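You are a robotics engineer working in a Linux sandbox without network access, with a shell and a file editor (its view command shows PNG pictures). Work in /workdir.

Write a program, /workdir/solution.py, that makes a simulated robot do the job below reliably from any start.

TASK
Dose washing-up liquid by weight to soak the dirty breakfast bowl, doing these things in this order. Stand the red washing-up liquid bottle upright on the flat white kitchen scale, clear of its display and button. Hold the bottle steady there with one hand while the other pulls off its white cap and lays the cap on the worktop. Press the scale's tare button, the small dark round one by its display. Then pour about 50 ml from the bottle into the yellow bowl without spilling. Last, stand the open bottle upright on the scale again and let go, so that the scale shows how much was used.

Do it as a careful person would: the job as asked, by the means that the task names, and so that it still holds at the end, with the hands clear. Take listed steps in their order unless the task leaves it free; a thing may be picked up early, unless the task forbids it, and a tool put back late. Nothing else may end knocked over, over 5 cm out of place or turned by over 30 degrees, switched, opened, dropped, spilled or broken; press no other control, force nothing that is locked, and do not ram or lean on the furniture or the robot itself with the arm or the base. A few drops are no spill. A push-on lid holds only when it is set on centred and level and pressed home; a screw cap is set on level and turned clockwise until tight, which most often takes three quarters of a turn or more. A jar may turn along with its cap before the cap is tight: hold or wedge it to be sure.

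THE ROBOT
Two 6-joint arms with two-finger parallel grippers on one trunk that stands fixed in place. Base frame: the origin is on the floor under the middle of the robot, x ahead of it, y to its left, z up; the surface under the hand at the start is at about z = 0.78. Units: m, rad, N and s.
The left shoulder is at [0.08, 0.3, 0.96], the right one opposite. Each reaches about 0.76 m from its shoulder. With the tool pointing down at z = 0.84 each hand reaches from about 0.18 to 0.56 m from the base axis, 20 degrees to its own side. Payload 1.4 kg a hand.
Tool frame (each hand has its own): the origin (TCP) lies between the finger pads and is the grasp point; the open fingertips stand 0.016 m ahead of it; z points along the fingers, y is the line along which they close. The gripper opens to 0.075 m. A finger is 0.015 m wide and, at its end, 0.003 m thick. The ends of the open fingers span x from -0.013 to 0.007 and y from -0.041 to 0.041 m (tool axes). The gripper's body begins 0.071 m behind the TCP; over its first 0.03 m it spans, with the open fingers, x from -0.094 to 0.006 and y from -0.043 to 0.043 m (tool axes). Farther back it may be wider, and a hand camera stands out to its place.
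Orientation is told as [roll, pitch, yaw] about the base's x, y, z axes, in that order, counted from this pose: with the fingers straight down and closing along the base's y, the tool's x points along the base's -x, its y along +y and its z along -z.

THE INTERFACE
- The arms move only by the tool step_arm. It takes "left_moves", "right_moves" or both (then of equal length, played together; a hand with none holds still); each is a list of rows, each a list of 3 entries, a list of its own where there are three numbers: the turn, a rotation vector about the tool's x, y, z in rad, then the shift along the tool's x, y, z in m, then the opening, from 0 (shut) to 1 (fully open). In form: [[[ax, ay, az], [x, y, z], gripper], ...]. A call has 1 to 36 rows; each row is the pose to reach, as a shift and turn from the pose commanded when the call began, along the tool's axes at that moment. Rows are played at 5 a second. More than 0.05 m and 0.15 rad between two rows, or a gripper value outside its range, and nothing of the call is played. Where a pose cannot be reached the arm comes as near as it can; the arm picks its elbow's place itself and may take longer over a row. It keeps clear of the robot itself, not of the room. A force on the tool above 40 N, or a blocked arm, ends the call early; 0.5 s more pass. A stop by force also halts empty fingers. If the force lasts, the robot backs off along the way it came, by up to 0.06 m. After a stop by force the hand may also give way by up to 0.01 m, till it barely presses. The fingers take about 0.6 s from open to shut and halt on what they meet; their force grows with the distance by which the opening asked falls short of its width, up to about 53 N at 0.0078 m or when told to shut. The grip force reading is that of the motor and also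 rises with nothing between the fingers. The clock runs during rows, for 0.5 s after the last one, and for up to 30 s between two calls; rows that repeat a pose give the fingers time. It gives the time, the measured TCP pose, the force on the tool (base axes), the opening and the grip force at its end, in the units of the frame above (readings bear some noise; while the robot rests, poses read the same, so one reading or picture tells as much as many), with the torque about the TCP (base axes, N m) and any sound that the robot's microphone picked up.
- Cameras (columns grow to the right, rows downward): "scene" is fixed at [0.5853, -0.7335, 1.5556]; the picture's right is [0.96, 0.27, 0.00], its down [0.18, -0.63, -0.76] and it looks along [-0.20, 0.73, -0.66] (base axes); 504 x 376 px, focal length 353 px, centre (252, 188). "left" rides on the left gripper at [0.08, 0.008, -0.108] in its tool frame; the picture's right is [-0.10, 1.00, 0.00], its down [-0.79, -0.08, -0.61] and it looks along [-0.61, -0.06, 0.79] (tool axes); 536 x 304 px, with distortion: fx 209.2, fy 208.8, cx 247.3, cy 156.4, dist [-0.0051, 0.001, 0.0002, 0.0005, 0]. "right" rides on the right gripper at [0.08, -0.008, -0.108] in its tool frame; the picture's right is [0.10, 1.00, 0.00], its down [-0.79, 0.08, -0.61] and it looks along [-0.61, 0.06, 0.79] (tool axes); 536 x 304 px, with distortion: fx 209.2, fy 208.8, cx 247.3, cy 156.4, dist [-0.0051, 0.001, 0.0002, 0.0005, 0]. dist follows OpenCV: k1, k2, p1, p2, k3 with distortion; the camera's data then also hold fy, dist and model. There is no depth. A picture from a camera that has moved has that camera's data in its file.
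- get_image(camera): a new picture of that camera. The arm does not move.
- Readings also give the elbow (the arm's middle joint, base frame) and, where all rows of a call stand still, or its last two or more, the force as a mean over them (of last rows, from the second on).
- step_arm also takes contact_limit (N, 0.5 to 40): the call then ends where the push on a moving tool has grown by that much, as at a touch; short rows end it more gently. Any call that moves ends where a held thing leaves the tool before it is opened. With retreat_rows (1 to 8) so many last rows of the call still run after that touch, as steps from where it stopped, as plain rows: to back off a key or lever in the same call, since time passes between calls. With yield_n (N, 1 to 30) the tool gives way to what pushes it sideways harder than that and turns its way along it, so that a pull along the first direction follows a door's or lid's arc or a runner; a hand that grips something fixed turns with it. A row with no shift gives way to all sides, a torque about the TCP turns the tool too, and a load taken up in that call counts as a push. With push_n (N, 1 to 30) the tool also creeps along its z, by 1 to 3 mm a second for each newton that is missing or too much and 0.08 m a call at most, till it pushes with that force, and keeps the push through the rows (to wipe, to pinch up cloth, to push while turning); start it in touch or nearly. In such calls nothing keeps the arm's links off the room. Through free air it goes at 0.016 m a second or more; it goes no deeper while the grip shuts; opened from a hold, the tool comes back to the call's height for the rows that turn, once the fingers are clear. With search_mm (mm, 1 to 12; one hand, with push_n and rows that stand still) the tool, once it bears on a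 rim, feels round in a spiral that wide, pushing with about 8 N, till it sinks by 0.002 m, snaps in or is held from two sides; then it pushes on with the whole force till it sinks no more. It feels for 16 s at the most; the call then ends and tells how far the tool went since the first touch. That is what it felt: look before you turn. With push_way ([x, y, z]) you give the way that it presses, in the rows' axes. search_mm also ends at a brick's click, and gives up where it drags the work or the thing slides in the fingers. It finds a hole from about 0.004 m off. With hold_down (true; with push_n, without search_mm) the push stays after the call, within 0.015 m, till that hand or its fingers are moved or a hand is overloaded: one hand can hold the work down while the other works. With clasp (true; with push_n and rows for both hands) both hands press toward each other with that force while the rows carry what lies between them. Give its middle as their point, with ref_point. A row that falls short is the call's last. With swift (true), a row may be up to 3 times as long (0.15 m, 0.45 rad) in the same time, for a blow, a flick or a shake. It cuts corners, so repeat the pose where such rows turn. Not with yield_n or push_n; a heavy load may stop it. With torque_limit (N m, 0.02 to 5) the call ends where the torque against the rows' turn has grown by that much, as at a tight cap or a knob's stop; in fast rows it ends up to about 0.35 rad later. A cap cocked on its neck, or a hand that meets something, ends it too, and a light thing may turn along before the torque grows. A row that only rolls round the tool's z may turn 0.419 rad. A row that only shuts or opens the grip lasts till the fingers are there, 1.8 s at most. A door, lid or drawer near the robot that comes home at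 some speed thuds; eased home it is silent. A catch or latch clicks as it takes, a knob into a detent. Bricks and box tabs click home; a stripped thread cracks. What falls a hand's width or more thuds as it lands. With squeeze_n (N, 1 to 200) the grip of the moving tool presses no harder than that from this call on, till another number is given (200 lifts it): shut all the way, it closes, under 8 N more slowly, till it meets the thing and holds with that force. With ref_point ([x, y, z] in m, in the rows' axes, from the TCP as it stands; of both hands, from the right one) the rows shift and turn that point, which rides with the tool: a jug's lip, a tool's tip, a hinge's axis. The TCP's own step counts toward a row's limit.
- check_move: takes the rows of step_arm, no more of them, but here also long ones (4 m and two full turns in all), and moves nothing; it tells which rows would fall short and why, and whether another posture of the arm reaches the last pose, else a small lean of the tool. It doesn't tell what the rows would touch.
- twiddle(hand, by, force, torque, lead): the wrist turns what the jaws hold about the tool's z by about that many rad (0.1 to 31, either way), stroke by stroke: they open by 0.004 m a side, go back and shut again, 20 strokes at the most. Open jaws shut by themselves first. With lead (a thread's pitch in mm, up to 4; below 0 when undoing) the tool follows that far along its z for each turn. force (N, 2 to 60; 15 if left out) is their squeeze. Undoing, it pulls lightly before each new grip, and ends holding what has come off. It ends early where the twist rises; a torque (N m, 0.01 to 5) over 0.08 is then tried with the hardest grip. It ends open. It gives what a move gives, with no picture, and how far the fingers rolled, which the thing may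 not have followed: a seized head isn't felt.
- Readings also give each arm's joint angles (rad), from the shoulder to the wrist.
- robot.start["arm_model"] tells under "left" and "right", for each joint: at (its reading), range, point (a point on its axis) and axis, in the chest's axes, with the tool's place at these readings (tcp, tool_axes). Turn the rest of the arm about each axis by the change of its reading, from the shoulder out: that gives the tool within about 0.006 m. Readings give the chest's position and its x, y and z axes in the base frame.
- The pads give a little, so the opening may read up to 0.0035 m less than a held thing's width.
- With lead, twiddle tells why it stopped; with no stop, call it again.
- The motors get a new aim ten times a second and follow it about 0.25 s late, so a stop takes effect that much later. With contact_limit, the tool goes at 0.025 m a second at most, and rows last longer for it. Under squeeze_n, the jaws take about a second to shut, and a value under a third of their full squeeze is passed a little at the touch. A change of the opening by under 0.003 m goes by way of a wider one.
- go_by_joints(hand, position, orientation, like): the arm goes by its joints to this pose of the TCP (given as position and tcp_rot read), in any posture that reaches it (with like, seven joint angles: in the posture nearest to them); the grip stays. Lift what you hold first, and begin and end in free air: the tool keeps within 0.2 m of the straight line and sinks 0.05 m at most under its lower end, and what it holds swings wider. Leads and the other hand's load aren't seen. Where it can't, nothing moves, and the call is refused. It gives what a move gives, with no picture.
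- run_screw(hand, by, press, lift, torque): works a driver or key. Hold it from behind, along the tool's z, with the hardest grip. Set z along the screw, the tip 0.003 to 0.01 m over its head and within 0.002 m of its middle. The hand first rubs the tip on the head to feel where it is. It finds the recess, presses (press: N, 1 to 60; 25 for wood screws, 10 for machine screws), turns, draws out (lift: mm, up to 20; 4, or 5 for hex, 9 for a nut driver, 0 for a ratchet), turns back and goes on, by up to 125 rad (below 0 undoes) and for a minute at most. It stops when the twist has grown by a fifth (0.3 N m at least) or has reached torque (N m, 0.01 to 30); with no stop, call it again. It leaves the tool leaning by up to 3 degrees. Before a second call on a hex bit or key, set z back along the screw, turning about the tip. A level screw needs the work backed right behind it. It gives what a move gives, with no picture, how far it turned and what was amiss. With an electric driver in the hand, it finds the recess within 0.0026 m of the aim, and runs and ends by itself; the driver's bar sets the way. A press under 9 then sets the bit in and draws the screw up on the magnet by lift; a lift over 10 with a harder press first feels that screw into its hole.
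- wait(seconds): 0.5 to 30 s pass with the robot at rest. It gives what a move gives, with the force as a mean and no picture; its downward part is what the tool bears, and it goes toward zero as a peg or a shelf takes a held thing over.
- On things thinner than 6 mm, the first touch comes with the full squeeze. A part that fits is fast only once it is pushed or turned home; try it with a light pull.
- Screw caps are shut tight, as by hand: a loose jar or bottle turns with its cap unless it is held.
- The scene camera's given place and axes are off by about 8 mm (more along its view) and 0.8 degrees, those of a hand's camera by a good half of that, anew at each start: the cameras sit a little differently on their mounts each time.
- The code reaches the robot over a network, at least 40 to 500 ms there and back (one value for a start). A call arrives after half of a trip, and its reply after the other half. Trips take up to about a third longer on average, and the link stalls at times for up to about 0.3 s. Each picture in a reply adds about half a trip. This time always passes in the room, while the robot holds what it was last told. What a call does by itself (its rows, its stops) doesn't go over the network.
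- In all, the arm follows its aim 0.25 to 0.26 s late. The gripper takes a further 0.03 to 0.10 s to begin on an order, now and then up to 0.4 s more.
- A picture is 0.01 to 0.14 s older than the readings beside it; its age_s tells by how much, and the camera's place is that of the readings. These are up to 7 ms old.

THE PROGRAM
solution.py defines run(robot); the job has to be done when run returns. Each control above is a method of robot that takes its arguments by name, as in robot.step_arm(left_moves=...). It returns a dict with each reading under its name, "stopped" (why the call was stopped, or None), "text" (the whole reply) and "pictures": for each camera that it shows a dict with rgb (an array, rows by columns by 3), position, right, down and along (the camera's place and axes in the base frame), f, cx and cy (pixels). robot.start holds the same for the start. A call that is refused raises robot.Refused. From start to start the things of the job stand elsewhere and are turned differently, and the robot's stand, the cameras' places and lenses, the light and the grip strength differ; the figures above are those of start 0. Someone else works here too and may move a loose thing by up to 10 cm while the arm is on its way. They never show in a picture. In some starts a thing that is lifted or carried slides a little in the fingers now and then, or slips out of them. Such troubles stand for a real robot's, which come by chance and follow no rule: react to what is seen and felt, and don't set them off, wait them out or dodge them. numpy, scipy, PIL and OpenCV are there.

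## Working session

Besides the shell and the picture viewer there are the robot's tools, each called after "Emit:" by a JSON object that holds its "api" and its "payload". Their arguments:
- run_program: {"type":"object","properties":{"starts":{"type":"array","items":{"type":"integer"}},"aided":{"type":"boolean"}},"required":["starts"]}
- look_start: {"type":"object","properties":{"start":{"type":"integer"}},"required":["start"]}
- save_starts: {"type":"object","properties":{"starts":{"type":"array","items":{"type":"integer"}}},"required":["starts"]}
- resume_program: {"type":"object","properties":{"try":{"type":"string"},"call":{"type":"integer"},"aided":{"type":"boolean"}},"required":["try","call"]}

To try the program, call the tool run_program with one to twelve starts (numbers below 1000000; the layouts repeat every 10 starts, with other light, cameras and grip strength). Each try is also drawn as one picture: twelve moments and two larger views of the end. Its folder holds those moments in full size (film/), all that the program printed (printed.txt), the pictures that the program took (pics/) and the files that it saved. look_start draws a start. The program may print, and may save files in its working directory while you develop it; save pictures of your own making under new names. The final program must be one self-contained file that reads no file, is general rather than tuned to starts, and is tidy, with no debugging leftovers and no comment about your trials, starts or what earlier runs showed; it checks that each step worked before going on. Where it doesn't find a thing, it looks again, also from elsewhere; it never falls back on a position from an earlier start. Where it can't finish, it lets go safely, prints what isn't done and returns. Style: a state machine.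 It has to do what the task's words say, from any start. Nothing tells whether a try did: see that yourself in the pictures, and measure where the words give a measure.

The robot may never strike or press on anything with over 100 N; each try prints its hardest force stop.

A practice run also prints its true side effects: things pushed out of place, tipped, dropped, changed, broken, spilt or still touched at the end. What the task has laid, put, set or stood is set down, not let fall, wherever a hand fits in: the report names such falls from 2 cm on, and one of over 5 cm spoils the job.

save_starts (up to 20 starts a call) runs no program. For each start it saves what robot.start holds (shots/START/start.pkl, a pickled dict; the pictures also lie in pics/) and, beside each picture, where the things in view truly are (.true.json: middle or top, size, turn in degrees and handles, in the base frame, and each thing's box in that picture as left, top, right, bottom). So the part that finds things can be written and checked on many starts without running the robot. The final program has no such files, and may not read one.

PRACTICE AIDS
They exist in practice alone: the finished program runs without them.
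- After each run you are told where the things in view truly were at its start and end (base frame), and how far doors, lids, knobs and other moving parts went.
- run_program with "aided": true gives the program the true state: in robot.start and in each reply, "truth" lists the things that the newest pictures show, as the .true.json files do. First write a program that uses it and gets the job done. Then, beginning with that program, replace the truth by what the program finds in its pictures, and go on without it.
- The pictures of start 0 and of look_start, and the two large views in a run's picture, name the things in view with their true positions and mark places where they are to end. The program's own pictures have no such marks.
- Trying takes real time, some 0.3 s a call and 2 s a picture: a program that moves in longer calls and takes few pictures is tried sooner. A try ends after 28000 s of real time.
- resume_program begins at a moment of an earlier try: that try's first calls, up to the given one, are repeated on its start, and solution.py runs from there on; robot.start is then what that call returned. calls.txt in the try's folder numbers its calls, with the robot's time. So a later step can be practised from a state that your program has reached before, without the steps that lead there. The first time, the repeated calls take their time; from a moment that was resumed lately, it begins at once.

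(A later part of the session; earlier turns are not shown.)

```bash
cd /workdir && cat src/a_head.py src/d_find.py
```

```text
"""Dose washing-up liquid into the breakfast bowl, by weight.

The job is a state machine (class Job).  The left hand stands the bottle on the
scale and holds it there.  The right hand pulls off the cap, tares the scale,
pours while the left camera watches the bowl, puts the bottle back and reads
the display.  Things are found by fitting their known shapes to the
pictures, and each is looked at again just before it is touched.
"""
import copy
from collections import namedtuple

import cv2
import numpy as np
from PIL import Image, ImageDraw, ImageFont
from scipy.optimize import least_squares, minimize
from scipy.spatial.transform import Rotation

DEG = np.pi / 180
UP = np.array([0.0, 0.0, 1.0])

DOSE, DOSE_TOLERANCE = 50, 5
FIRST_TILT = 78 * DEG
PATIENCE = 8

# Shapes of the things, in metres.
WORKTOP = 0.78
WORKSPACE, WORKSPACE_RADIUS = np.array([0.5, 0.0, WORKTOP]), 0.5
BOTTLE_PROFILE = np.array([(0.004, 0.0325), (0.146, 0.0325), (0.171, 0.027), (0.189, 0.014), (0.21, 0.014)])
BOTTLE_WIDTH, BOTTLE_HEIGHT, BOTTLE_WEIGHT_N = 0.065, 0.21, 2.4
LABEL_SPAN = (0.033, 0.138)
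CAP_WIDTH, CAP_EDGE = 0.034, 0.196
BOWL_RADIUS, BOWL_HEIGHT = 0.075, 0.068
# Radius of a pool in the bowl, and the millilitres that it holds.
POOL_VOLUMES = np.array([(0, 0), (0.018, 4), (0.026, 9), (0.035, 16), (0.0405, 30), (0.0455, 50), (0.049, 66),
                         (0.056, 112)])
SCALE_TOP = WORKTOP + 0.018
# Parts of the scale, from the middle of its display; x runs along the lettering.
DISPLAY_HALF = np.array([0.0302, 0.012])
BUTTON, BUTTON_RADIUS = np.array([0.055, 0.0, 0.0023]), 0.009
PAN, PAN_HALF = np.array([0.0, 0.104, 0.0]), 0.07
SCALE_MIDDLE, SCALE_HALF = np.array([0.0, 0.086, 0.0]), np.array([0.085, 0.11])


# ---------------------------------------------------------------- finding things

def places_near(view, point, radius, step=0.01):
    """Places to try around a point, also higher and lower by as much as the camera may err."""
    offsets = grid(*[np.arange(-radius, radius + step / 2, step)] * 2, [0]).reshape(-1, 3)
    level = point + offsets[np.linalg.norm(offsets, axis=1) <= radius]
    layers = round(view.slack * np.linalg.norm(point - view.place) / (1.5 * step))
    return np.vstack([level + 1.5 * step * layer * UP for layer in range(-layers, layers + 1)])


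def best_places(places, scores, least):
    """The few best-scoring places that lie apart."""
    best, scores = [], scores.copy()
    while len(best) < 4 and scores.max() > least:
        best.append(places[scores.argmax()])
        scores[np.linalg.norm(places - best[-1], axis=1) < 0.018] = 0
    return best


def redness(view):
    red, green, blue = np.moveaxis(view.rgb, 2, 0)
    return (red - np.maximum(green, 2 * green - blue)) / (red + 30)


def yellowness(view):
    red, green, blue = np.moveaxis(view.rgb, 2, 0)
    return (np.minimum(np.minimum(red, green), 2 * green - 0.85 * red) - blue) / (green + 30)


def blueness(view):
    red, _, blue = np.moveaxis(view.rgb, 2, 0)
    return (blue - red) / (blue + red + 60)


def bottle_contour(view, foot, axis, heights, sides):
    """Points where the sight lines graze a bottle, and the outward directions there."""
    radius = np.interp(heights, *BOTTLE_PROFILE.T)
    slope = (np.interp(heights + 1e-4, *BOTTLE_PROFILE.T) - radius) / 1e-4
    centres = foot[..., None, :] + heights[:, None] * axis
    along = (view.place - centres) @ axis
    across = view.place - centres - along[..., None] * axis
    cosine = np.clip((radius + slope * along) / np.linalg.norm(across, axis=-1), -0.95, 0.95)[..., None]
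    radial = cosine * unit(across) + sides[:, None] * np.sqrt(1 - cosine ** 2) * np.cross(axis, unit(across))
    return centres + radius[:, None] * radial, radial - slope[:, None] * axis


def bottle_front(view, foot, axis, height, radius, angles):
    """Points of a circle round a bottle's axis, at these angles from the side that faces the camera."""
    across = unit(np.cross(axis, view.place - foot))[..., None, :]
    angles = np.array(angles)[:, None] * DEG
    return foot[..., None, :] + height * axis + radius * (
        np.cos(angles) * np.cross(across, axis) + np.sin(angles) * across)


def score_bottles(view, feet, axis, play):
    """How well a bottle at each of these places, give or take the play, explains the red in a picture (1 at best)."""
    def front(spread, *circles):
        return np.concatenate([bottle_front(view, feet, axis, *circle, (-spread, 0, spread)) for circle in circles], 1)

    def paleness(points, enough):
        pixels = view.project(points)
        return seen_mean(view, np.clip((enough - sample(highlights_filled, pixels)) / 0.19, 0, 1) ** 2, pixels)

    def stray(points):
        pixels = view.project(points)
        return seen_mean(view, np.clip(sample(red, pixels) / 0.5, 0, 1) ** 2, pixels)[0]

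    red = redness(view)
    highlights_filled = cv2.morphologyEx(red, cv2.MORPH_CLOSE, np.ones((9, 9)))
    shoulder_gleams = (view.place - feet[:, None]) @ axis < 0.17
    pale_foot, foot_seen = paleness(front(40, (0.01, 0.032), (0.024, 0.032)), 0.26)
    pale_top, top_seen = paleness(front(55, (0.144, 0.032), (0.153, 0.031), (0.162, 0.028)),
                                  np.where(shoulder_gleams, 0.3, 0.44))
    heights = np.array([0.01, 0.025, 0.06, 0.1, 0.125, 0.145, 0.16, 0.175])
    sides = [bottle_contour(view, feet, axis, heights, np.full(len(heights), side)) for side in (1, -1)]
    beside = np.maximum(*[stray(contour + play * outward) for contour, outward in sides])
    beyond = stray(front(55, (-play, 0.03 + play), (0.213 + play, -0.015)))
    in_sight = np.interp(foot_seen + top_seen, [0.2, 0.6, 2], [0, 0.85, 1])
    return (1 - np.hypot(pale_foot, pale_top) - beside - 0.8 * beyond) * in_sight


def fit_bottle(view, foot, axis=UP, capped=False):
    """How well the bottle's outline fits (0 to 1), and its foot and axis.  With capped, the cap's edge counts too."""
    neck_shows = unit(view.place - foot - 0.18 * axis) @ axis < 0.72
    heights = np.r_[np.arange(8, 145, 5), np.arange(149, 170, 3), np.arange(173, 188 * neck_shows, 2)] * 1e-3
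    heights, sides = np.tile(heights, 2), np.repeat([1, -1], len(heights))
    ends = [(0.001, 0.031, -1)] + [(CAP_EDGE, 0.015, 1)] * capped
    angles = np.linspace(-40, 40, 8)
    plain = np.r_[(heights < LABEL_SPAN[0]) | (heights > LABEL_SPAN[1]), np.ones(len(ends) * len(angles), bool)]
    sideways = unit(np.cross(axis, view.place - foot))
    middle = foot + 0.12 * axis

    def placed(x):
        leaning = unit(axis + x[3] * sideways + x[4] * np.cross(axis, sideways))
        return middle + x[:3] - 0.12 * leaning, leaning

    def outline(x):
        foot, axis = placed(x)
        parts = [bottle_contour(view, foot, axis, heights, sides)]
        parts += [(bottle_front(view, foot, axis, height, radius, angles), np.tile(way * axis, (len(angles), 1)))
                  for height, radius, way in ends]
        return [np.vstack(part) for part in zip(*parts)]

    red = np.clip(redness(view), 0, 0.5)
    reach = max(4, round(0.014 * view.focal[0] / np.linalg.norm(middle - view.place)))
    passes = [edge_search(red, r, -1, np.where(plain, 0.04, 0.12), np.where(plain, 1, 0.12)) for r in (reach, reach, 4)]
    passes += [edge_search(view.rgb, r, 0, np.where(plain, 8, 14)) for r in (3, 2)]
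    x, matched, in_sight = fit_outline(view, outline, np.array([0.02, 0.02, 0.02, 0.06, 0.04]), passes)
    foot, axis = placed(x)
    outlined = (matched * (1 + plain)).sum() / ((in_sight * (1 + plain)).sum() + 10)
    filled = score_bottles(view, foot[None], axis, 4 * np.linalg.norm(middle - view.place) / view.focal[0])[0]
    fit_bottle.q = outlined, filled
    return outlined * filled, (foot, axis)


def find_bottle(view, near, radius, axis=UP, capped=False):
    """Foot and axis of the bottle that has its foot within this radius of a place, or None."""
    sideways = unit(np.cross(axis, view.place - near))
    fits = [(0.3, None), fit_bottle(view, near, axis, capped)]
    for leaning in (unit(axis + lean * sideways) for lean in (0, view.slack, -view.slack)):
        if max(quality for quality, _ in fits) < 0.62:
            feet = places_near(view, near + 0.12 * (axis - leaning), radius)
            scores = score_bottles(view, feet, leaning, 0.012) - np.abs(feet[:, 2] - near[2])
            fits += [fit_bottle(view, foot, leaning, capped) for foot in best_places(feet, scores, 0.35)]
    return max(fits, key=lambda fit: fit[0])[1]


def aligned_on_neck(view, foot, axis):
    """The view, turned so that the neck of a bottle at a known place lies where the picture shows it, or None."""
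    ring = heading(np.arange(0, 360, 20) * DEG) @ turn_between(UP, axis).T

    def silhouette(profile):
        mask = np.zeros_like(view.hidden)
        circles = [view.project(foot + height * axis + radius * ring) for height, radius in profile]
        for pair in zip(circles, circles[1:]):
            cv2.fillConvexPoly(mask, cv2.convexHull(np.vstack(pair).round().astype(np.int32)), 1)
        return mask

    neck, reach = silhouette(BOTTLE_PROFILE[2:]), 40
    around = cv2.dilate(neck, np.ones((11, 11))) * (1 - silhouette(BOTTLE_PROFILE))
    if not around.any():
        return None
    red = np.pad(np.clip(redness(view) / 0.4, 0, 1) ** 2, reach)
    scores = cv2.matchTemplate(red, neck / neck.sum() - around / around.sum(), cv2.TM_CCORR)
    _, score, _, shift = cv2.minMaxLoc(scores)
    middle = foot + 0.19 * axis
    shown = np.r_[(view.project(middle) + shift - reach - view.centre) / view.focal, 1]
    correction = turn_between(unit(view.axes @ shown), unit(middle - view.place))
    aligned_on_neck.q = score, np.array(shift) - reach
    return view.moved(0, turn_vector(correction)) if score > 0.45 else None


def find_bowl(view, near, radius):
    """Middle of the rim of the bowl standing within this radius of a place, or None."""
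    rims = places_near(view, at_height(near, WORKTOP + BOWL_HEIGHT), radius)
    ring = heading(np.arange(0, 360, 18) * DEG)
    soft = cv2.blur(np.clip(np.maximum(yellowness(view), blueness(view) - 0.08), -0.03, 0.25), (3, 3))
    inner, beside, below = (view.project(rims[:, None] + BOWL_RADIUS * scale * ring - drop * UP)
                            for scale, drop in ((0.88, 0), (1.15, 0), (1.15, 0.6 * BOWL_HEIGHT)))
    step = sample(soft, inner) - np.minimum(sample(soft, beside), sample(soft, below))
    scores, share = seen_mean(view, np.clip(step / 0.05, -0.3, 1) + step, inner)
    scores *= np.interp(share, [0.25, 0.5, 1], [0, 0.85, 1])
    fits = [fit_bowl(view, rim) for rim in best_places(rims, scores, 0.55)]
    return max([(0, None), *fits], key=lambda fit: fit[0])[1]


def fit_bowl(view, rim):
    """How many edges the rim meets, and its middle.  The lining meets the yellow wall near by, the worktop beyond."""
    ring = heading(np.arange(0, 360, 5) * DEG)
    sight = unit(view.place - rim - BOWL_RADIUS * ring)
    near_side = (sight * ring).sum(1) > 0.15 * sight[:, 2]
    radii = np.where(near_side, BOWL_RADIUS - 0.004, BOWL_RADIUS)[:, None]
    yellow = np.clip(yellowness(view), -0.02, 0.5)
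    reach = max(4, round(0.016 * view.focal[0] / np.linalg.norm(rim - view.place)))
    passes = [edge_search(yellow, r, np.where(near_side, 1, -1), 0.025) for r in (reach, reach, 4, 3, 2)]
    x, matched, in_sight = fit_outline(
        view, lambda x: (rim + x[:3] + radii * ring @ turn([x[3], x[4], 0]).T, ring),
        np.array([0.02, 0.02, 0.02, 0.03, 0.03]), passes)
    return (matched.sum(), rim + x[:3]) if matched.sum() >= max(26, 0.6 * in_sight.sum()) else (0, None)


class Scale:
    """Where the scale stands: the middle of its display, and its axes."""

    def __init__(self, display, axes):
        self.display, self.axes = display, axes

    def at(self, local):
        return self.display + local @ self.axes.T

    def offset(self, point, part):
        """Level offset of a point from a part of the scale, in the scale's axes."""
        return ((point - self.at(part)) @ self.axes)[:2]


def find_scale(view, near, radius, yaws=np.arange(-180, 180, 10) * DEG, levels=(0,)):
    """The scale that has its display within this radius of a place, and by one of these levels above it, or None."""
    matches = [match for level in levels for match in match_panel(view, near + level * UP, radius, yaws)]
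    find_scale.score = max(match[0] for match in matches)
    return max([(0.58, None), *matches], key=lambda match: match[0])[1]


def match_panel(view, near, radius, yaws):
    """For each yaw, the score and the scale where a level plane looks most like a green display and a dark button."""
    def summed(image, mask):
        return cv2.filter2D(image, -1, mask.astype(np.float32))[half:-half, half:-half]

    step, half = 0.003, 26
    span = np.arange(-round(radius / step) - half, round(radius / step) + half + 1) * step
    places = near + grid(span, span, [0])[:, :, 0]
    pixels = view.project(places)
    colour, seen = np.log(sample(view.rgb, pixels) + 20), view.shows(pixels).astype(np.float32)
    green = (colour[..., 1] - colour[..., ::2].max(2)) * seen
    features = np.dstack([colour.mean(2) * seen, 5 * np.clip(green, -0.02, 0.1)])
    filling = cv2.blur(features, (21, 21)) / np.maximum(cv2.blur(seen, (21, 21)), 1e-3)[..., None]
    features += filling * (1 - seen[..., None])
    patch, middle = grid(*[np.arange(-half, half + 1) * step] * 2, [0])[:, :, 0], np.array([0.02, 0, 0])
    for yaw in yaws:
        axes = turn([0, 0, yaw])
        local = (patch @ axes + middle)[..., :2]
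        display = (np.abs(local) < DISPLAY_HALF).all(-1)
        button = np.linalg.norm(local - BUTTON[:2], axis=-1) < BUTTON_RADIUS + 0.001
        window = (np.abs(local - [0.012, 0.012]) < [0.068, 0.032]).all(-1)
        pattern = cv2.GaussianBlur(np.dstack([-0.4 * display - 0.8 * button, 0.3 * display]), (0, 0), 1.2)
        pattern = ((pattern - pattern[window].mean(0)) * window[..., None]).astype(np.float32)
        variance = (summed(features ** 2, window) - summed(features, window) ** 2 / window.sum()).sum(2)
        scores = cv2.matchTemplate(features, pattern, cv2.TM_CCORR)
        scores /= np.sqrt(np.maximum(variance, 0) + 0.003 * window.sum()) * np.linalg.norm(pattern)
        tint = summed(green, display) / display.sum()
        scores *= (0.018 < tint) & (tint < 0.2) & (summed(seen, button) > 0.7 * button.sum())
        spot = np.unravel_index(scores.argmax(), scores.shape)
        yield scores[spot], Scale(places[half:, half:][spot] - axes @ middle, axes)


def fit_panel(view, scale):
    """The scale's place from the outlines of its display and button in a close picture, or None."""
    shares = np.linspace(-0.85, 0.85, 9)
    sides = np.array([(1, 0), (-1, 0), (0, 1), (0, -1)])
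    border = np.array([[*(side + share * side[::-1]) * DISPLAY_HALF, 0] for side in sides for share in shares])
    ring = heading(np.arange(0, 360, 15) * DEG)
    facing = ring @ scale.axes.T @ (view.place - scale.at(BUTTON)) > 0
    points = np.vstack([border, BUTTON + BUTTON_RADIUS * ring - facing[:, None] * BUTTON[2] * UP])
    outward = np.vstack([np.c_[np.repeat(sides, len(shares), axis=0), np.zeros(len(border))], ring])
    on_button = np.arange(len(points)) >= len(border)

    grey = view.rgb[..., ::2].mean(2)
    backdrop = np.percentile(sample(grey, view.project(scale.at(0.8 * border))), 60)
    unlettered = np.maximum(grey, backdrop)

    def search_within(reach):
        def search(pixels, normals):
            frame, frame_contrast = find_edges(unlettered, pixels, normals, reach, 1)
            disc, disc_contrast = find_edges(grey, pixels, normals, reach, 1)
            return np.where(on_button[:, None], disc, frame), np.where(on_button, disc_contrast > 25, frame_contrast > 5)
        return search

    def placed(x):
        return Scale(scale.display + x[:3], turn(x[3:]) @ scale.axes)

    wide = max(6, round(0.005 * view.focal[0] / np.linalg.norm(scale.display - view.place)))
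    x, matched, in_sight = fit_outline(view, lambda x: (placed(x).at(points), outward @ placed(x).axes.T),
                                       np.array([0.01, 0.01, 0.01, 0.05, 0.05, 0.1]),
                                       [search_within(reach) for reach in (wide, wide, 6, 4, 3, 2)])
    fit_panel.q = matched[on_button].sum(), matched[~on_button].sum()
    framed = matched[~on_button].sum() >= max(14, 0.6 * in_sight[~on_button].sum())
    return placed(x) if framed and matched[on_button].sum() >= 9 else None


def read_display(view, scale):
    """The grams on the display, or None where it cannot be read."""
    places = 0.00025 * grid(np.arange(-120, 120), -np.arange(-48, 48), [0])[:, :, 0].swapaxes(0, 1)
    ink = -sample(view.rgb.mean(2), view.project(scale.at(places)))
    ink = np.maximum(ink, np.percentile(ink, 40))
    font = ImageFont.load_default(80)

    def likeness(grams):
        text, sheet = f"{grams} g", Image.new("L", (216, 82))
        widths = np.array([{"-": 28, " ": 23, "g": 51}.get(letter, 47) for letter in text])
        for letter, middle in zip(text, np.cumsum(widths) - (widths + widths.sum() - sheet.width) / 2):
            ImageDraw.Draw(sheet).text((middle, 59), letter, 255, font, anchor="ms", stroke_width=2)
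        pattern = cv2.GaussianBlur(np.asarray(sheet, np.float32), (0, 0), 3)
        return cv2.matchTemplate(ink, pattern, cv2.TM_CCOEFF_NORMED).max()

    score, grams = max((likeness(grams), grams) for grams in range(-150, 400))
    read_display.q = sorted((round(float(likeness(g)), 3), g) for g in range(grams - 40, grams + 40))[-3:]
    return grams if score > 0.7 else None


def pool_volume(view, rim):
    """Millilitres in the bowl, from the radius of the blue pool; None where the pool cannot be made out."""
    def seen_over_rim(points):
        crossing = points + (view.place - points) * (rim[2] - points[..., 2:]) / (view.place[2] - points[..., 2:])
        return np.linalg.norm(crossing - rim, axis=-1) < BOWL_RADIUS - 0.007

    step, level = 0.001, rim - 0.052 * UP
    places = level + grid(*[np.arange(-0.06, 0.06, step)] * 2, [0])[:, :, 0]
    pixels = view.project(places)
    blue = (sample(blueness(view), pixels) > 0.05) & seen_over_rim(places)
    blue = cv2.morphologyEx(blue.astype(np.uint8), cv2.MORPH_OPEN, np.ones((5, 5), np.uint8))
    floor = np.linalg.norm(places - level, axis=-1) < 0.03
    if (view.shows(pixels) & seen_over_rim(places))[floor].mean() < 0.6:
        return None
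    if not blue.any():
        return 0.0
    hull = cv2.convexHull(places[blue > 0][:, :2].astype(np.float32))
    radius, centre = np.sqrt(cv2.contourArea(hull) / np.pi), places[blue > 0].mean(0)
    pool_volume.q = radius, 0, 0
    if radius > 0.028:
        ring = heading(np.arange(0, 360, 6) * DEG)
        least = np.where(seen_over_rim(centre + (radius + 0.001) * ring), 12, np.inf)
        passes = [edge_search(view.rgb[..., 0].copy(), reach, 1, least) for reach in (7, 4, 3, 2)]
        x, matched, _ = fit_outline(view, lambda x: (centre + [x[0], x[1], 0] + (radius + x[2]) * ring, ring),
                                    np.full(3, 0.01), passes)
        if matched.sum() < 24:
            return None
        pool_volume.q = radius, radius + x[2], matched.sum()
        radius += x[2]
    return float(np.interp(radius, *POOL_VOLUMES.T))
```

```bash
cd /workdir && cat src/f_job.py
```

```text
# ---------------------------------------------------------------- the job

class Job:
    """The state machine.  Each state is a method that returns the next state; a setback leads to `recover`."""

    def __init__(self, robot):
        self.robot, self.readings = robot, dict(robot.start)
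        self.left, self.right = self.arms = [Arm(robot, side, self.readings) for side in ("left", "right")]
        self.left.other, self.right.other = self.right, self.left
        self.bottle = self.bowl = self.scale = None  # the bottle's foot, the bowl's rim, a Scale
        self.scene_error = np.zeros(3)
        self.hold = self.pour = None
        self.uncapped = self.cap_laid = self.tared = self.dosed = False
        self.used = None  # grams, as the scale last showed them
        self.pool = self.pool_error = 0.0  # millilitres as the camera sees them, and what the scale adds to that
        self.tilt = FIRST_TILT
        self.setbacks = 0
        self.finished = False

    def run(self):
        state = self.prepare
        while state:
            try:
                state = state()
            except (Setback, self.robot.Refused) as trouble:
                print(f"Setback in {state.__name__}: {trouble}")
                self.setbacks += 1
                state = self.recover if self.setbacks <= PATIENCE + 2 else None
        steps = (("stand the bottle on the scale", self.uncapped or self.on_pan()), ("pull off the cap", self.uncapped),
                 ("lay the cap on the worktop", self.cap_laid), ("tare the scale", self.tared),
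                 (f"pour {DOSE} ml", self.dosed), ("weigh the open bottle, with the hands clear", self.finished))
        undone = [step for step, done in steps if not done]
        print("Not done: " + "; ".join(undone) + "." if undone else f"Done: the scale shows that {self.used} g were used.")

    # States, in the order in which they come.

    def prepare(self):
        for arm in self.arms:
            arm.rise(WORKTOP + 0.26)
            arm.go(arm.lookout())
            arm.look()
        return self.survey

    def survey(self):
        """Find the three things with the arms out of the way, and go on with the first step that is still open."""
        missing = [self.seek_bottle, self.seek_bowl, self.seek_scale]
        for view in self.overviews():
            missing = [seek for seek in missing if not seek(view)]
            if not missing:
                return self.next_step()
        raise Setback("the bottle, the bowl or the scale cannot be found")

    def next_step(self):
        if self.tared and not self.pool:
            return self.lift
        if not self.on_pan():
            return self.fetch
        if not self.uncapped:
            return self.steady
        return self.weigh if self.tared else self.tare

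    def fetch(self):
        nearer = min(self.arms, key=lambda arm: np.linalg.norm(self.bottle - arm.model.root))
        self.pick_up(nearer, 0.055)
        return self.place

    def place(self):
        self.seek_scale(self.scene())
        arm = self.hold.arm
        self.set_down(self.scale.at(PAN))
        self.park(arm)
        return self.survey

    def steady(self):
        self.take_hold(self.left, STEADYING)
        if not self.on_pan():
            raise Setback("the bottle has left the middle of the scale")
        return self.uncap

    def uncap(self):
        """Pull and rock the cap harder and harder, while the holding hand keeps the bottle down on the scale."""
        holding = self.left.pose
        self.left.go(holding, lift=-1.5)
        self.take_hold(self.right, UNCAPPING)
        pulling, heard = self.right.pose, ""
        for pull, rock in ((5, 0), (6, 3), (6, -3), (7, 5), (7, -5), (8, 8), (8, -8)):
            rocked = pulling[0], pulling[1] @ turn([0, 0, rock * DEG])
            heard += play({self.left: self.left.way_through([holding], 2.5 - pull, 0.015),
                           self.right: self.right.way_through([rocked], pull, 0.015)})
            parted = (self.right.position - pulling[0] - self.left.position + holding[0])[2] > 0.018
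            if parted:
                break
        self.uncapped = parted and ("pop" in heard or self.right.holds(CAP_WIDTH))
        play({self.left: self.left.way_through([holding], -1.5, 0.015),
              self.right: self.right.way_through([(pulling[0] + 0.05 * parted * UP, pulling[1])], 0, 0.015)})
        if not self.uncapped:
            raise Setback("the cap did not come off")
        self.right.back_off(0.1)
        return self.lay_cap

    def lay_cap(self):
        arm = self.right
        self.check_grip(arm, CAP_WIDTH, "cap")
        spot, axes = self.place_for_cap()
        arm.travel((spot + 0.1 * UP, axes), self.obstacles(arm))
        arm.slide((spot + 0.025 * UP, axes))
        arm.touch_down(spot[2] - 0.03)
        self.check_grip(arm, CAP_WIDTH, "cap")
        arm.let_go(0.7)
        self.cap_laid = True
        arm.slide((spot + 0.1 * UP, axes))
        return self.release

    def release(self):
        self.left.let_go()
        self.left.back_off()
        self.park(self.left)
        return self.tare

    def tare(self):
        arm = self.right
        panel, _ = self.face_panel()
        panel, _ = self.view_panel(panel, 0.022, 0.012)
        pressing = self.panel_pose(panel)
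        arm.settle(self.panel_pose(panel, 0.012))
        heard = arm.touch_down(pressing[0][2] - 0.015, 0.005)
        touching = arm.pose
        for push in (2, 3, 4.5):
            if "click" not in heard:
                heard = arm.go(touching, lift=-push, stride=0.015)
        arm.go(touching, self.panel_pose(panel, 0.03))
        grams = self.read_scale(panel)
        self.tared = "click" in heard if grams is None else abs(grams) < 10
        if not self.tared:
            raise Setback("the scale does not show zero")
        return self.lift

    def lift(self):
        self.pick_up(self.right, 0.06)
        return self.carry_to_bowl

    def carry_to_bowl(self):
        """Bring the bottle over the bowl, half tipped, and the other hand's camera to where it sees into the bowl."""
        self.seek_bowl(self.scene())
        pour = Pour.plan(self.hold, self.bowl)
        self.left.grip(0.0)
        watching = pour.watch_pose(self.left)
        position, axes = self.right.pose
        self.right.slide((at_height(position, pour.pose(0)[0][2]), axes))
        self.right.slide(pour.pose(0))
        self.pour = pour
        self.right.go(*[pour.pose(tilt * DEG) for tilt in (15, 30, 45, 60)])
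        self.left.travel(watching, self.obstacles(self.left))
        return self.dose

    def dose(self):
        """Pour in short dips, each a little deeper than the last, and measure the pool in between."""
        self.gauge()
        self.right.go(self.pour.pose(70 * DEG), self.pour.pose(self.tilt - 6 * DEG))
        while self.pool + self.pool_error < DOSE - 2:
            if self.tilt > 115 * DEG:
                raise Setback("nothing more comes out of the bottle")
            before = self.pool
            self.dip()
            self.gauge()
            gain, missing = self.pool - before, DOSE - self.pool - self.pool_error
            wanted = np.clip(0.55 * missing, 4, 11)
            self.tilt += DEG * (2.5 if self.pool < 0.5 else np.clip(gain / 21 + (wanted - gain) / 5, -1.5, 1.5))
        self.dosed = True
        return self.put_back

    def put_back(self):
        self.stop_pouring()
        return self.place

    def weigh(self):
        panel, _ = self.face_panel()
        grams = self.read_scale(panel)
        if grams is None:
            raise Setback("the display cannot be read")
        self.used, self.pool_error = -grams, -grams - self.pool
        self.dosed = self.used >= DOSE - DOSE_TOLERANCE
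        return self.clear if self.dosed else self.lift

    def clear(self):
        for arm in self.arms:
            self.park(arm)
        self.finished = True
        return None

    def recover(self):
        """Put down what the hands hold and draw them back; then look afresh, or give up after too many setbacks."""
        if self.hold and self.hold.arm.holds(BOTTLE_WIDTH):
            self.stop_pouring()
            self.set_down(self.bottle)
        self.hold = self.pour = None
        if self.uncapped and self.right.holds(CAP_WIDTH):
            self.lay_cap()
        for arm in self.arms:
            if gap_between(np.r_[arm.position, 0.03][None], bottle_spheres(self.bottle)) < 0:
                arm.let_go()
                arm.back_off()
        for arm in self.arms:
            self.park(arm)
        return self.survey if self.setbacks <= PATIENCE else None

    # Looking.

    def scene(self):
        view = View(self.robot.get_image(camera="scene")["pictures"]["scene"], fixed=True).moved(self.scene_error)
        for arm in self.arms:
            view.hide_spheres(arm.spheres)
        if self.hold:
            view.hide_spheres(bottle_spheres(*self.hold.bottle()))
        return view

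    def overviews(self):
        """Pictures of the worktop from one place after another."""
        yield self.scene()
        for inward in (25, 0, 45, -25):
            for arm in self.arms:
                arm.go(arm.lookout(inward * DEG, 60 * DEG))
            yield self.scene()
            for arm in self.arms:
                yield arm.look()

    def seek_bottle(self, view):
        found = find_bottle(view, WORKSPACE + 0.01 * UP, WORKSPACE_RADIUS)
        if found:
            view.hide_spheres(bottle_spheres(*found))
            foot = found[0] + 0.1 * (found[1] - UP)
            raised = self.scale and (np.abs(self.scale.offset(view.placed(foot, SCALE_TOP), SCALE_MIDDLE)) < SCALE_HALF).all()
            self.bottle = view.placed(foot, SCALE_TOP if raised else WORKTOP, self.bottle)
        return found is not None

    def seek_bowl(self, view):
        rim = find_bowl(view, WORKSPACE, WORKSPACE_RADIUS) if self.bowl is None else find_bowl(view, self.bowl, 0.18)
        if rim is not None:
            self.bowl = view.placed(rim, WORKTOP + BOWL_HEIGHT, self.bowl)
        return rim is not None

    def seek_scale(self, view):
        """Where the bottle or an arm hides the button of a scale already found, it is taken to stand as it did."""
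        known = self.scale and self.scale.display
        scale = find_scale(view, known, 0.18) if self.scale else find_scale(view, at_height(WORKSPACE, SCALE_TOP), 0.4)
        if scale:
            self.scale = Scale(view.placed(scale.display, SCALE_TOP, known), scale.axes)
            return True
        around_button = BUTTON + 0.015 * heading(np.arange(0, 360, 60) * DEG)
        return self.scale is not None and not view.shows(view.project(self.scale.at(around_button))).all()

    def on_pan(self):
        return self.scale is not None and np.abs(self.scale.offset(self.bottle, PAN)).max() < 0.033

    def place_for_cap(self):
        """The right hand's pose for laying the cap on a bare spot near the scale, on the robot's side of it."""
        arm, obstacles, view = self.right, self.obstacles(self.right), self.scene()
        patch = grid(*[np.arange(-0.03, 0.031, 0.005)] * 2, [-0.016]).reshape(-1, 3)

        def option(angle, dip):
            outward = heading(angle) @ self.scale.axes
            beside = SCALE_MIDDLE + outward / (np.abs(outward[:2]) / (SCALE_HALF + 0.07)).max()
            spot = at_height(self.scale.at(beside), WORKTOP + 0.016)
            axes = aim(arm.model.bearing(spot), dip)
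            colour = np.log(sample(view.rgb, view.project(spot + patch)) + 20)
            clutter = np.ptp(colour, axis=1).mean() + 0.2 * colour.std()
            strain = arm.strain([(spot + z * UP, axes) for z in (0, 0.1)], UNCAPPING.gap, obstacles, 0, 0.04)
            return strain + dip + 2 * clutter + abs(angle - np.pi), (spot, axes)

        return easiest([option(angle * DEG, dip * DEG) for angle in range(110, 251, 10) for dip in range(52, 90, 6)],
                       "lay the cap down")

    def panel_pose(self, panel, up=0.0, back=0.0):
        """The right hand's pose with its shut fingertips this far above and behind the tare button."""
        yaw = self.right.model.bearing(panel.at(BUTTON))
        axes = aim(yaw, 38 * DEG, 60 * DEG)
        return panel.at(BUTTON) - axes @ FINGERTIP + up * UP - back * heading(yaw), axes

    def face_panel(self):
        self.right.grip(0.0)
        self.right.travel(self.panel_pose(self.scale, 0.085, 0.12), self.obstacles(self.right))
        return self.view_panel(self.scale, 0.085, 0.12)

    def view_panel(self, expected, up, back):
        """Look at the display and button from close by; return where this hand sees the scale, and the picture."""
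        self.right.settle(self.panel_pose(expected, up, back), 0.1 * (up + back))
        view = self.right.look()
        yaws = turn_vector(expected.axes)[2] + np.arange(-10, 11, 5) * DEG
        rough = find_scale(view, expected.display, 0.06, yaws, np.arange(-0.032, 0.033, 0.008))
        panel = (rough and fit_panel(view, rough)) or fit_panel(view, expected)
        if panel is None:
            raise Setback("the scale's display and button are not where they were")
        return panel, view

    def read_scale(self, panel):
        """The grams on the display once two pictures agree on them, or None."""
        seen = []
        for up, back in ((0.045, 0.04), (0.06, 0.065), (0.04, 0.03), (0.075, 0.085)):
            panel, view = self.view_panel(panel, up, back)
            seen.append(read_display(view, panel))
            if seen[-1] is not None and seen[-1] in seen[:-1]:
                return seen[-1]
        return None

    def gauge(self):
        """Look into the bowl: follow it where it is not under the lip, and measure the pool."""
        for _ in range(3):
            view = aligned_on_neck(self.left.look(), *self.hold.bottle())
            rim = None if view is None else find_bowl(view, self.bowl, 0.13)
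            pool = None if rim is None else pool_volume(view, rim)
            if pool is not None:
                break
            self.wait(1)
        else:
            raise Setback("the bowl cannot be seen under the bottle")
        self.pool = pool
        if np.linalg.norm((rim - self.bowl)[:2]) > 0.012:
            self.bowl = self.pour.rim = at_height(rim, self.bowl[2])

    # Handling.

    def wait(self, seconds):
        self.readings.update(self.robot.wait(seconds=seconds))

    def obstacles(self, arm, with_bottle=True):
        bottle = bottle_spheres(*self.hold.bottle()) if self.hold else bottle_spheres(self.bottle)
        return np.vstack([arm.other.spheres, bowl_spheres(self.bowl)] + [bottle] * with_bottle)

    def park(self, arm):
        if np.linalg.norm(arm.position - arm.lookout()[0]) > 0.02:
            arm.travel(arm.lookout(), self.obstacles(arm))

    def take_hold(self, arm, style):
        """Come up to the standing bottle, looking at it anew at each stage, and close on its body or its cap."""
        obstacles = self.obstacles(arm, with_bottle=False)
        grasp = Grasp.plan(arm, self.bottle, style, obstacles)
        foot, axis, planned = self.bottle, UP, self.bottle

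        def look_again():
            found = find_bottle(arm.look(foot + 0.17 * UP), foot, 0.12, axis, capped=style is UNCAPPING)
            if found is None or np.linalg.norm((found[0] + 0.12 * found[1] - planned)[:2]) > 0.06:
                raise Setback("the bottle is not where it was")
            return found

        arm.travel(grasp.viewpoint(arm, foot, 0.14, 0.25, obstacles), self.obstacles(arm))
        arm.grip(style.gap / FULL_GAP)
        foot, axis = look_again()
        arm.slide(grasp.viewpoint(arm, foot, 0.1, 0.16, obstacles), 0.03)
        foot, axis = look_again()
        for back in (0.065, 0.036, 0.036, 0.036):
            aimed = grasp.pose(foot, axis, back)
            arm.settle(aimed, 0.06 * back)
            foot, axis = look_again()
            if back < 0.05 and np.linalg.norm(grasp.pose(foot, axis, back)[0] - aimed[0]) < 0.005:
                break
        else:
            raise Setback("the pictures do not agree on where the bottle is")
        arm.settle(grasp.pose(foot, axis), stride=0.01)
        arm.grip(0.0)
        if not arm.holds(style.width):
            raise Setback(f"the {arm.side} hand missed its grip")
        self.correct(at_height(arm.position - self.bottle, 0))
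        return grasp

    def correct(self, error):
        """A hand has met the bottle this far from where it was seen; a small error holds for the other things too."""
        self.bottle = self.bottle + error
        if max(np.linalg.norm(error), np.linalg.norm(self.scene_error + error)) < 0.04:
            self.scene_error, self.bowl = self.scene_error + error, self.bowl + error
            self.scale = Scale(self.scale.display + error, self.scale.axes)

    def pick_up(self, arm, lift):
        grasp = self.take_hold(arm, CARRYING)
        self.hold = Hold(arm, grasp, self.bottle)
        arm.load = BOTTLE_WEIGHT_N
        position, axes = arm.pose
        arm.slide((position + lift * UP, axes), 0.012)
        self.check_grip(arm)

    @staticmethod
    def check_grip(arm, width=BOTTLE_WIDTH, thing="bottle"):
        if not arm.holds(width):
            raise Setback(f"the {thing} is no longer in the fingers")

    def set_down(self, foot):
        """Carry the upright bottle to a place, lower it until it stands, let go and draw back."""
        hold, arm = self.hold, self.hold.arm
        obstacles = self.obstacles(arm, with_bottle=False)

        def option(offset):
            yaw = arm.model.bearing(foot) + arm.inward * offset
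            poses = [hold.upright(foot + shift, yaw) for shift in (0, 0.05 * UP, -0.085 * heading(yaw))]
            return arm.strain(poses, FULL_GAP, obstacles, foot[2]) + abs(offset - 15 * DEG), yaw

        yaw = easiest([option(offset * DEG) for offset in range(-60, 61, 5)], "set the bottle down")
        arm.slide(hold.upright(at_height(foot, max(foot[2] + 0.04, hold.bottle()[0][2])), yaw))
        arm.settle(hold.upright(foot + 0.025 * UP, yaw), 0.004)
        self.check_grip(arm)
        arm.touch_down(hold.upright(foot, yaw)[0][2] - 0.03)
        arm.let_go()
        self.hold = None
        self.bottle = at_height(arm.position, foot[2])
        arm.back_off()

    def dip(self):
        """Tip the bottle about its lip for a moment, from 6 degrees short of the present tilt and back."""
        arm, resting = self.right, self.pour.pose(self.tilt - 6 * DEG)
        if np.linalg.norm(arm.position - resting[0]) > 0.012:
            arm.go(resting)
        self.check_grip(arm)
        arm.go(*[self.pour.pose(self.tilt - short * DEG) for short in (4, 2, 0.7, 0, 0, 0, 3, 6, 6, 6, 6)])
        if self.pool > 15:
            self.wait(3)

    def stop_pouring(self):
        if self.pour:
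            self.right.go(self.pour.pose(75 * DEG), self.pour.pose(60 * DEG))
            self.park(self.left)
            self.right.go(*[self.pour.pose(tilt * DEG) for tilt in (45, 30, 15, 0)])
            self.pour, self.tilt = None, max(self.tilt - 4 * DEG, FIRST_TILT)


def run(robot):
    Job(robot).run()
```

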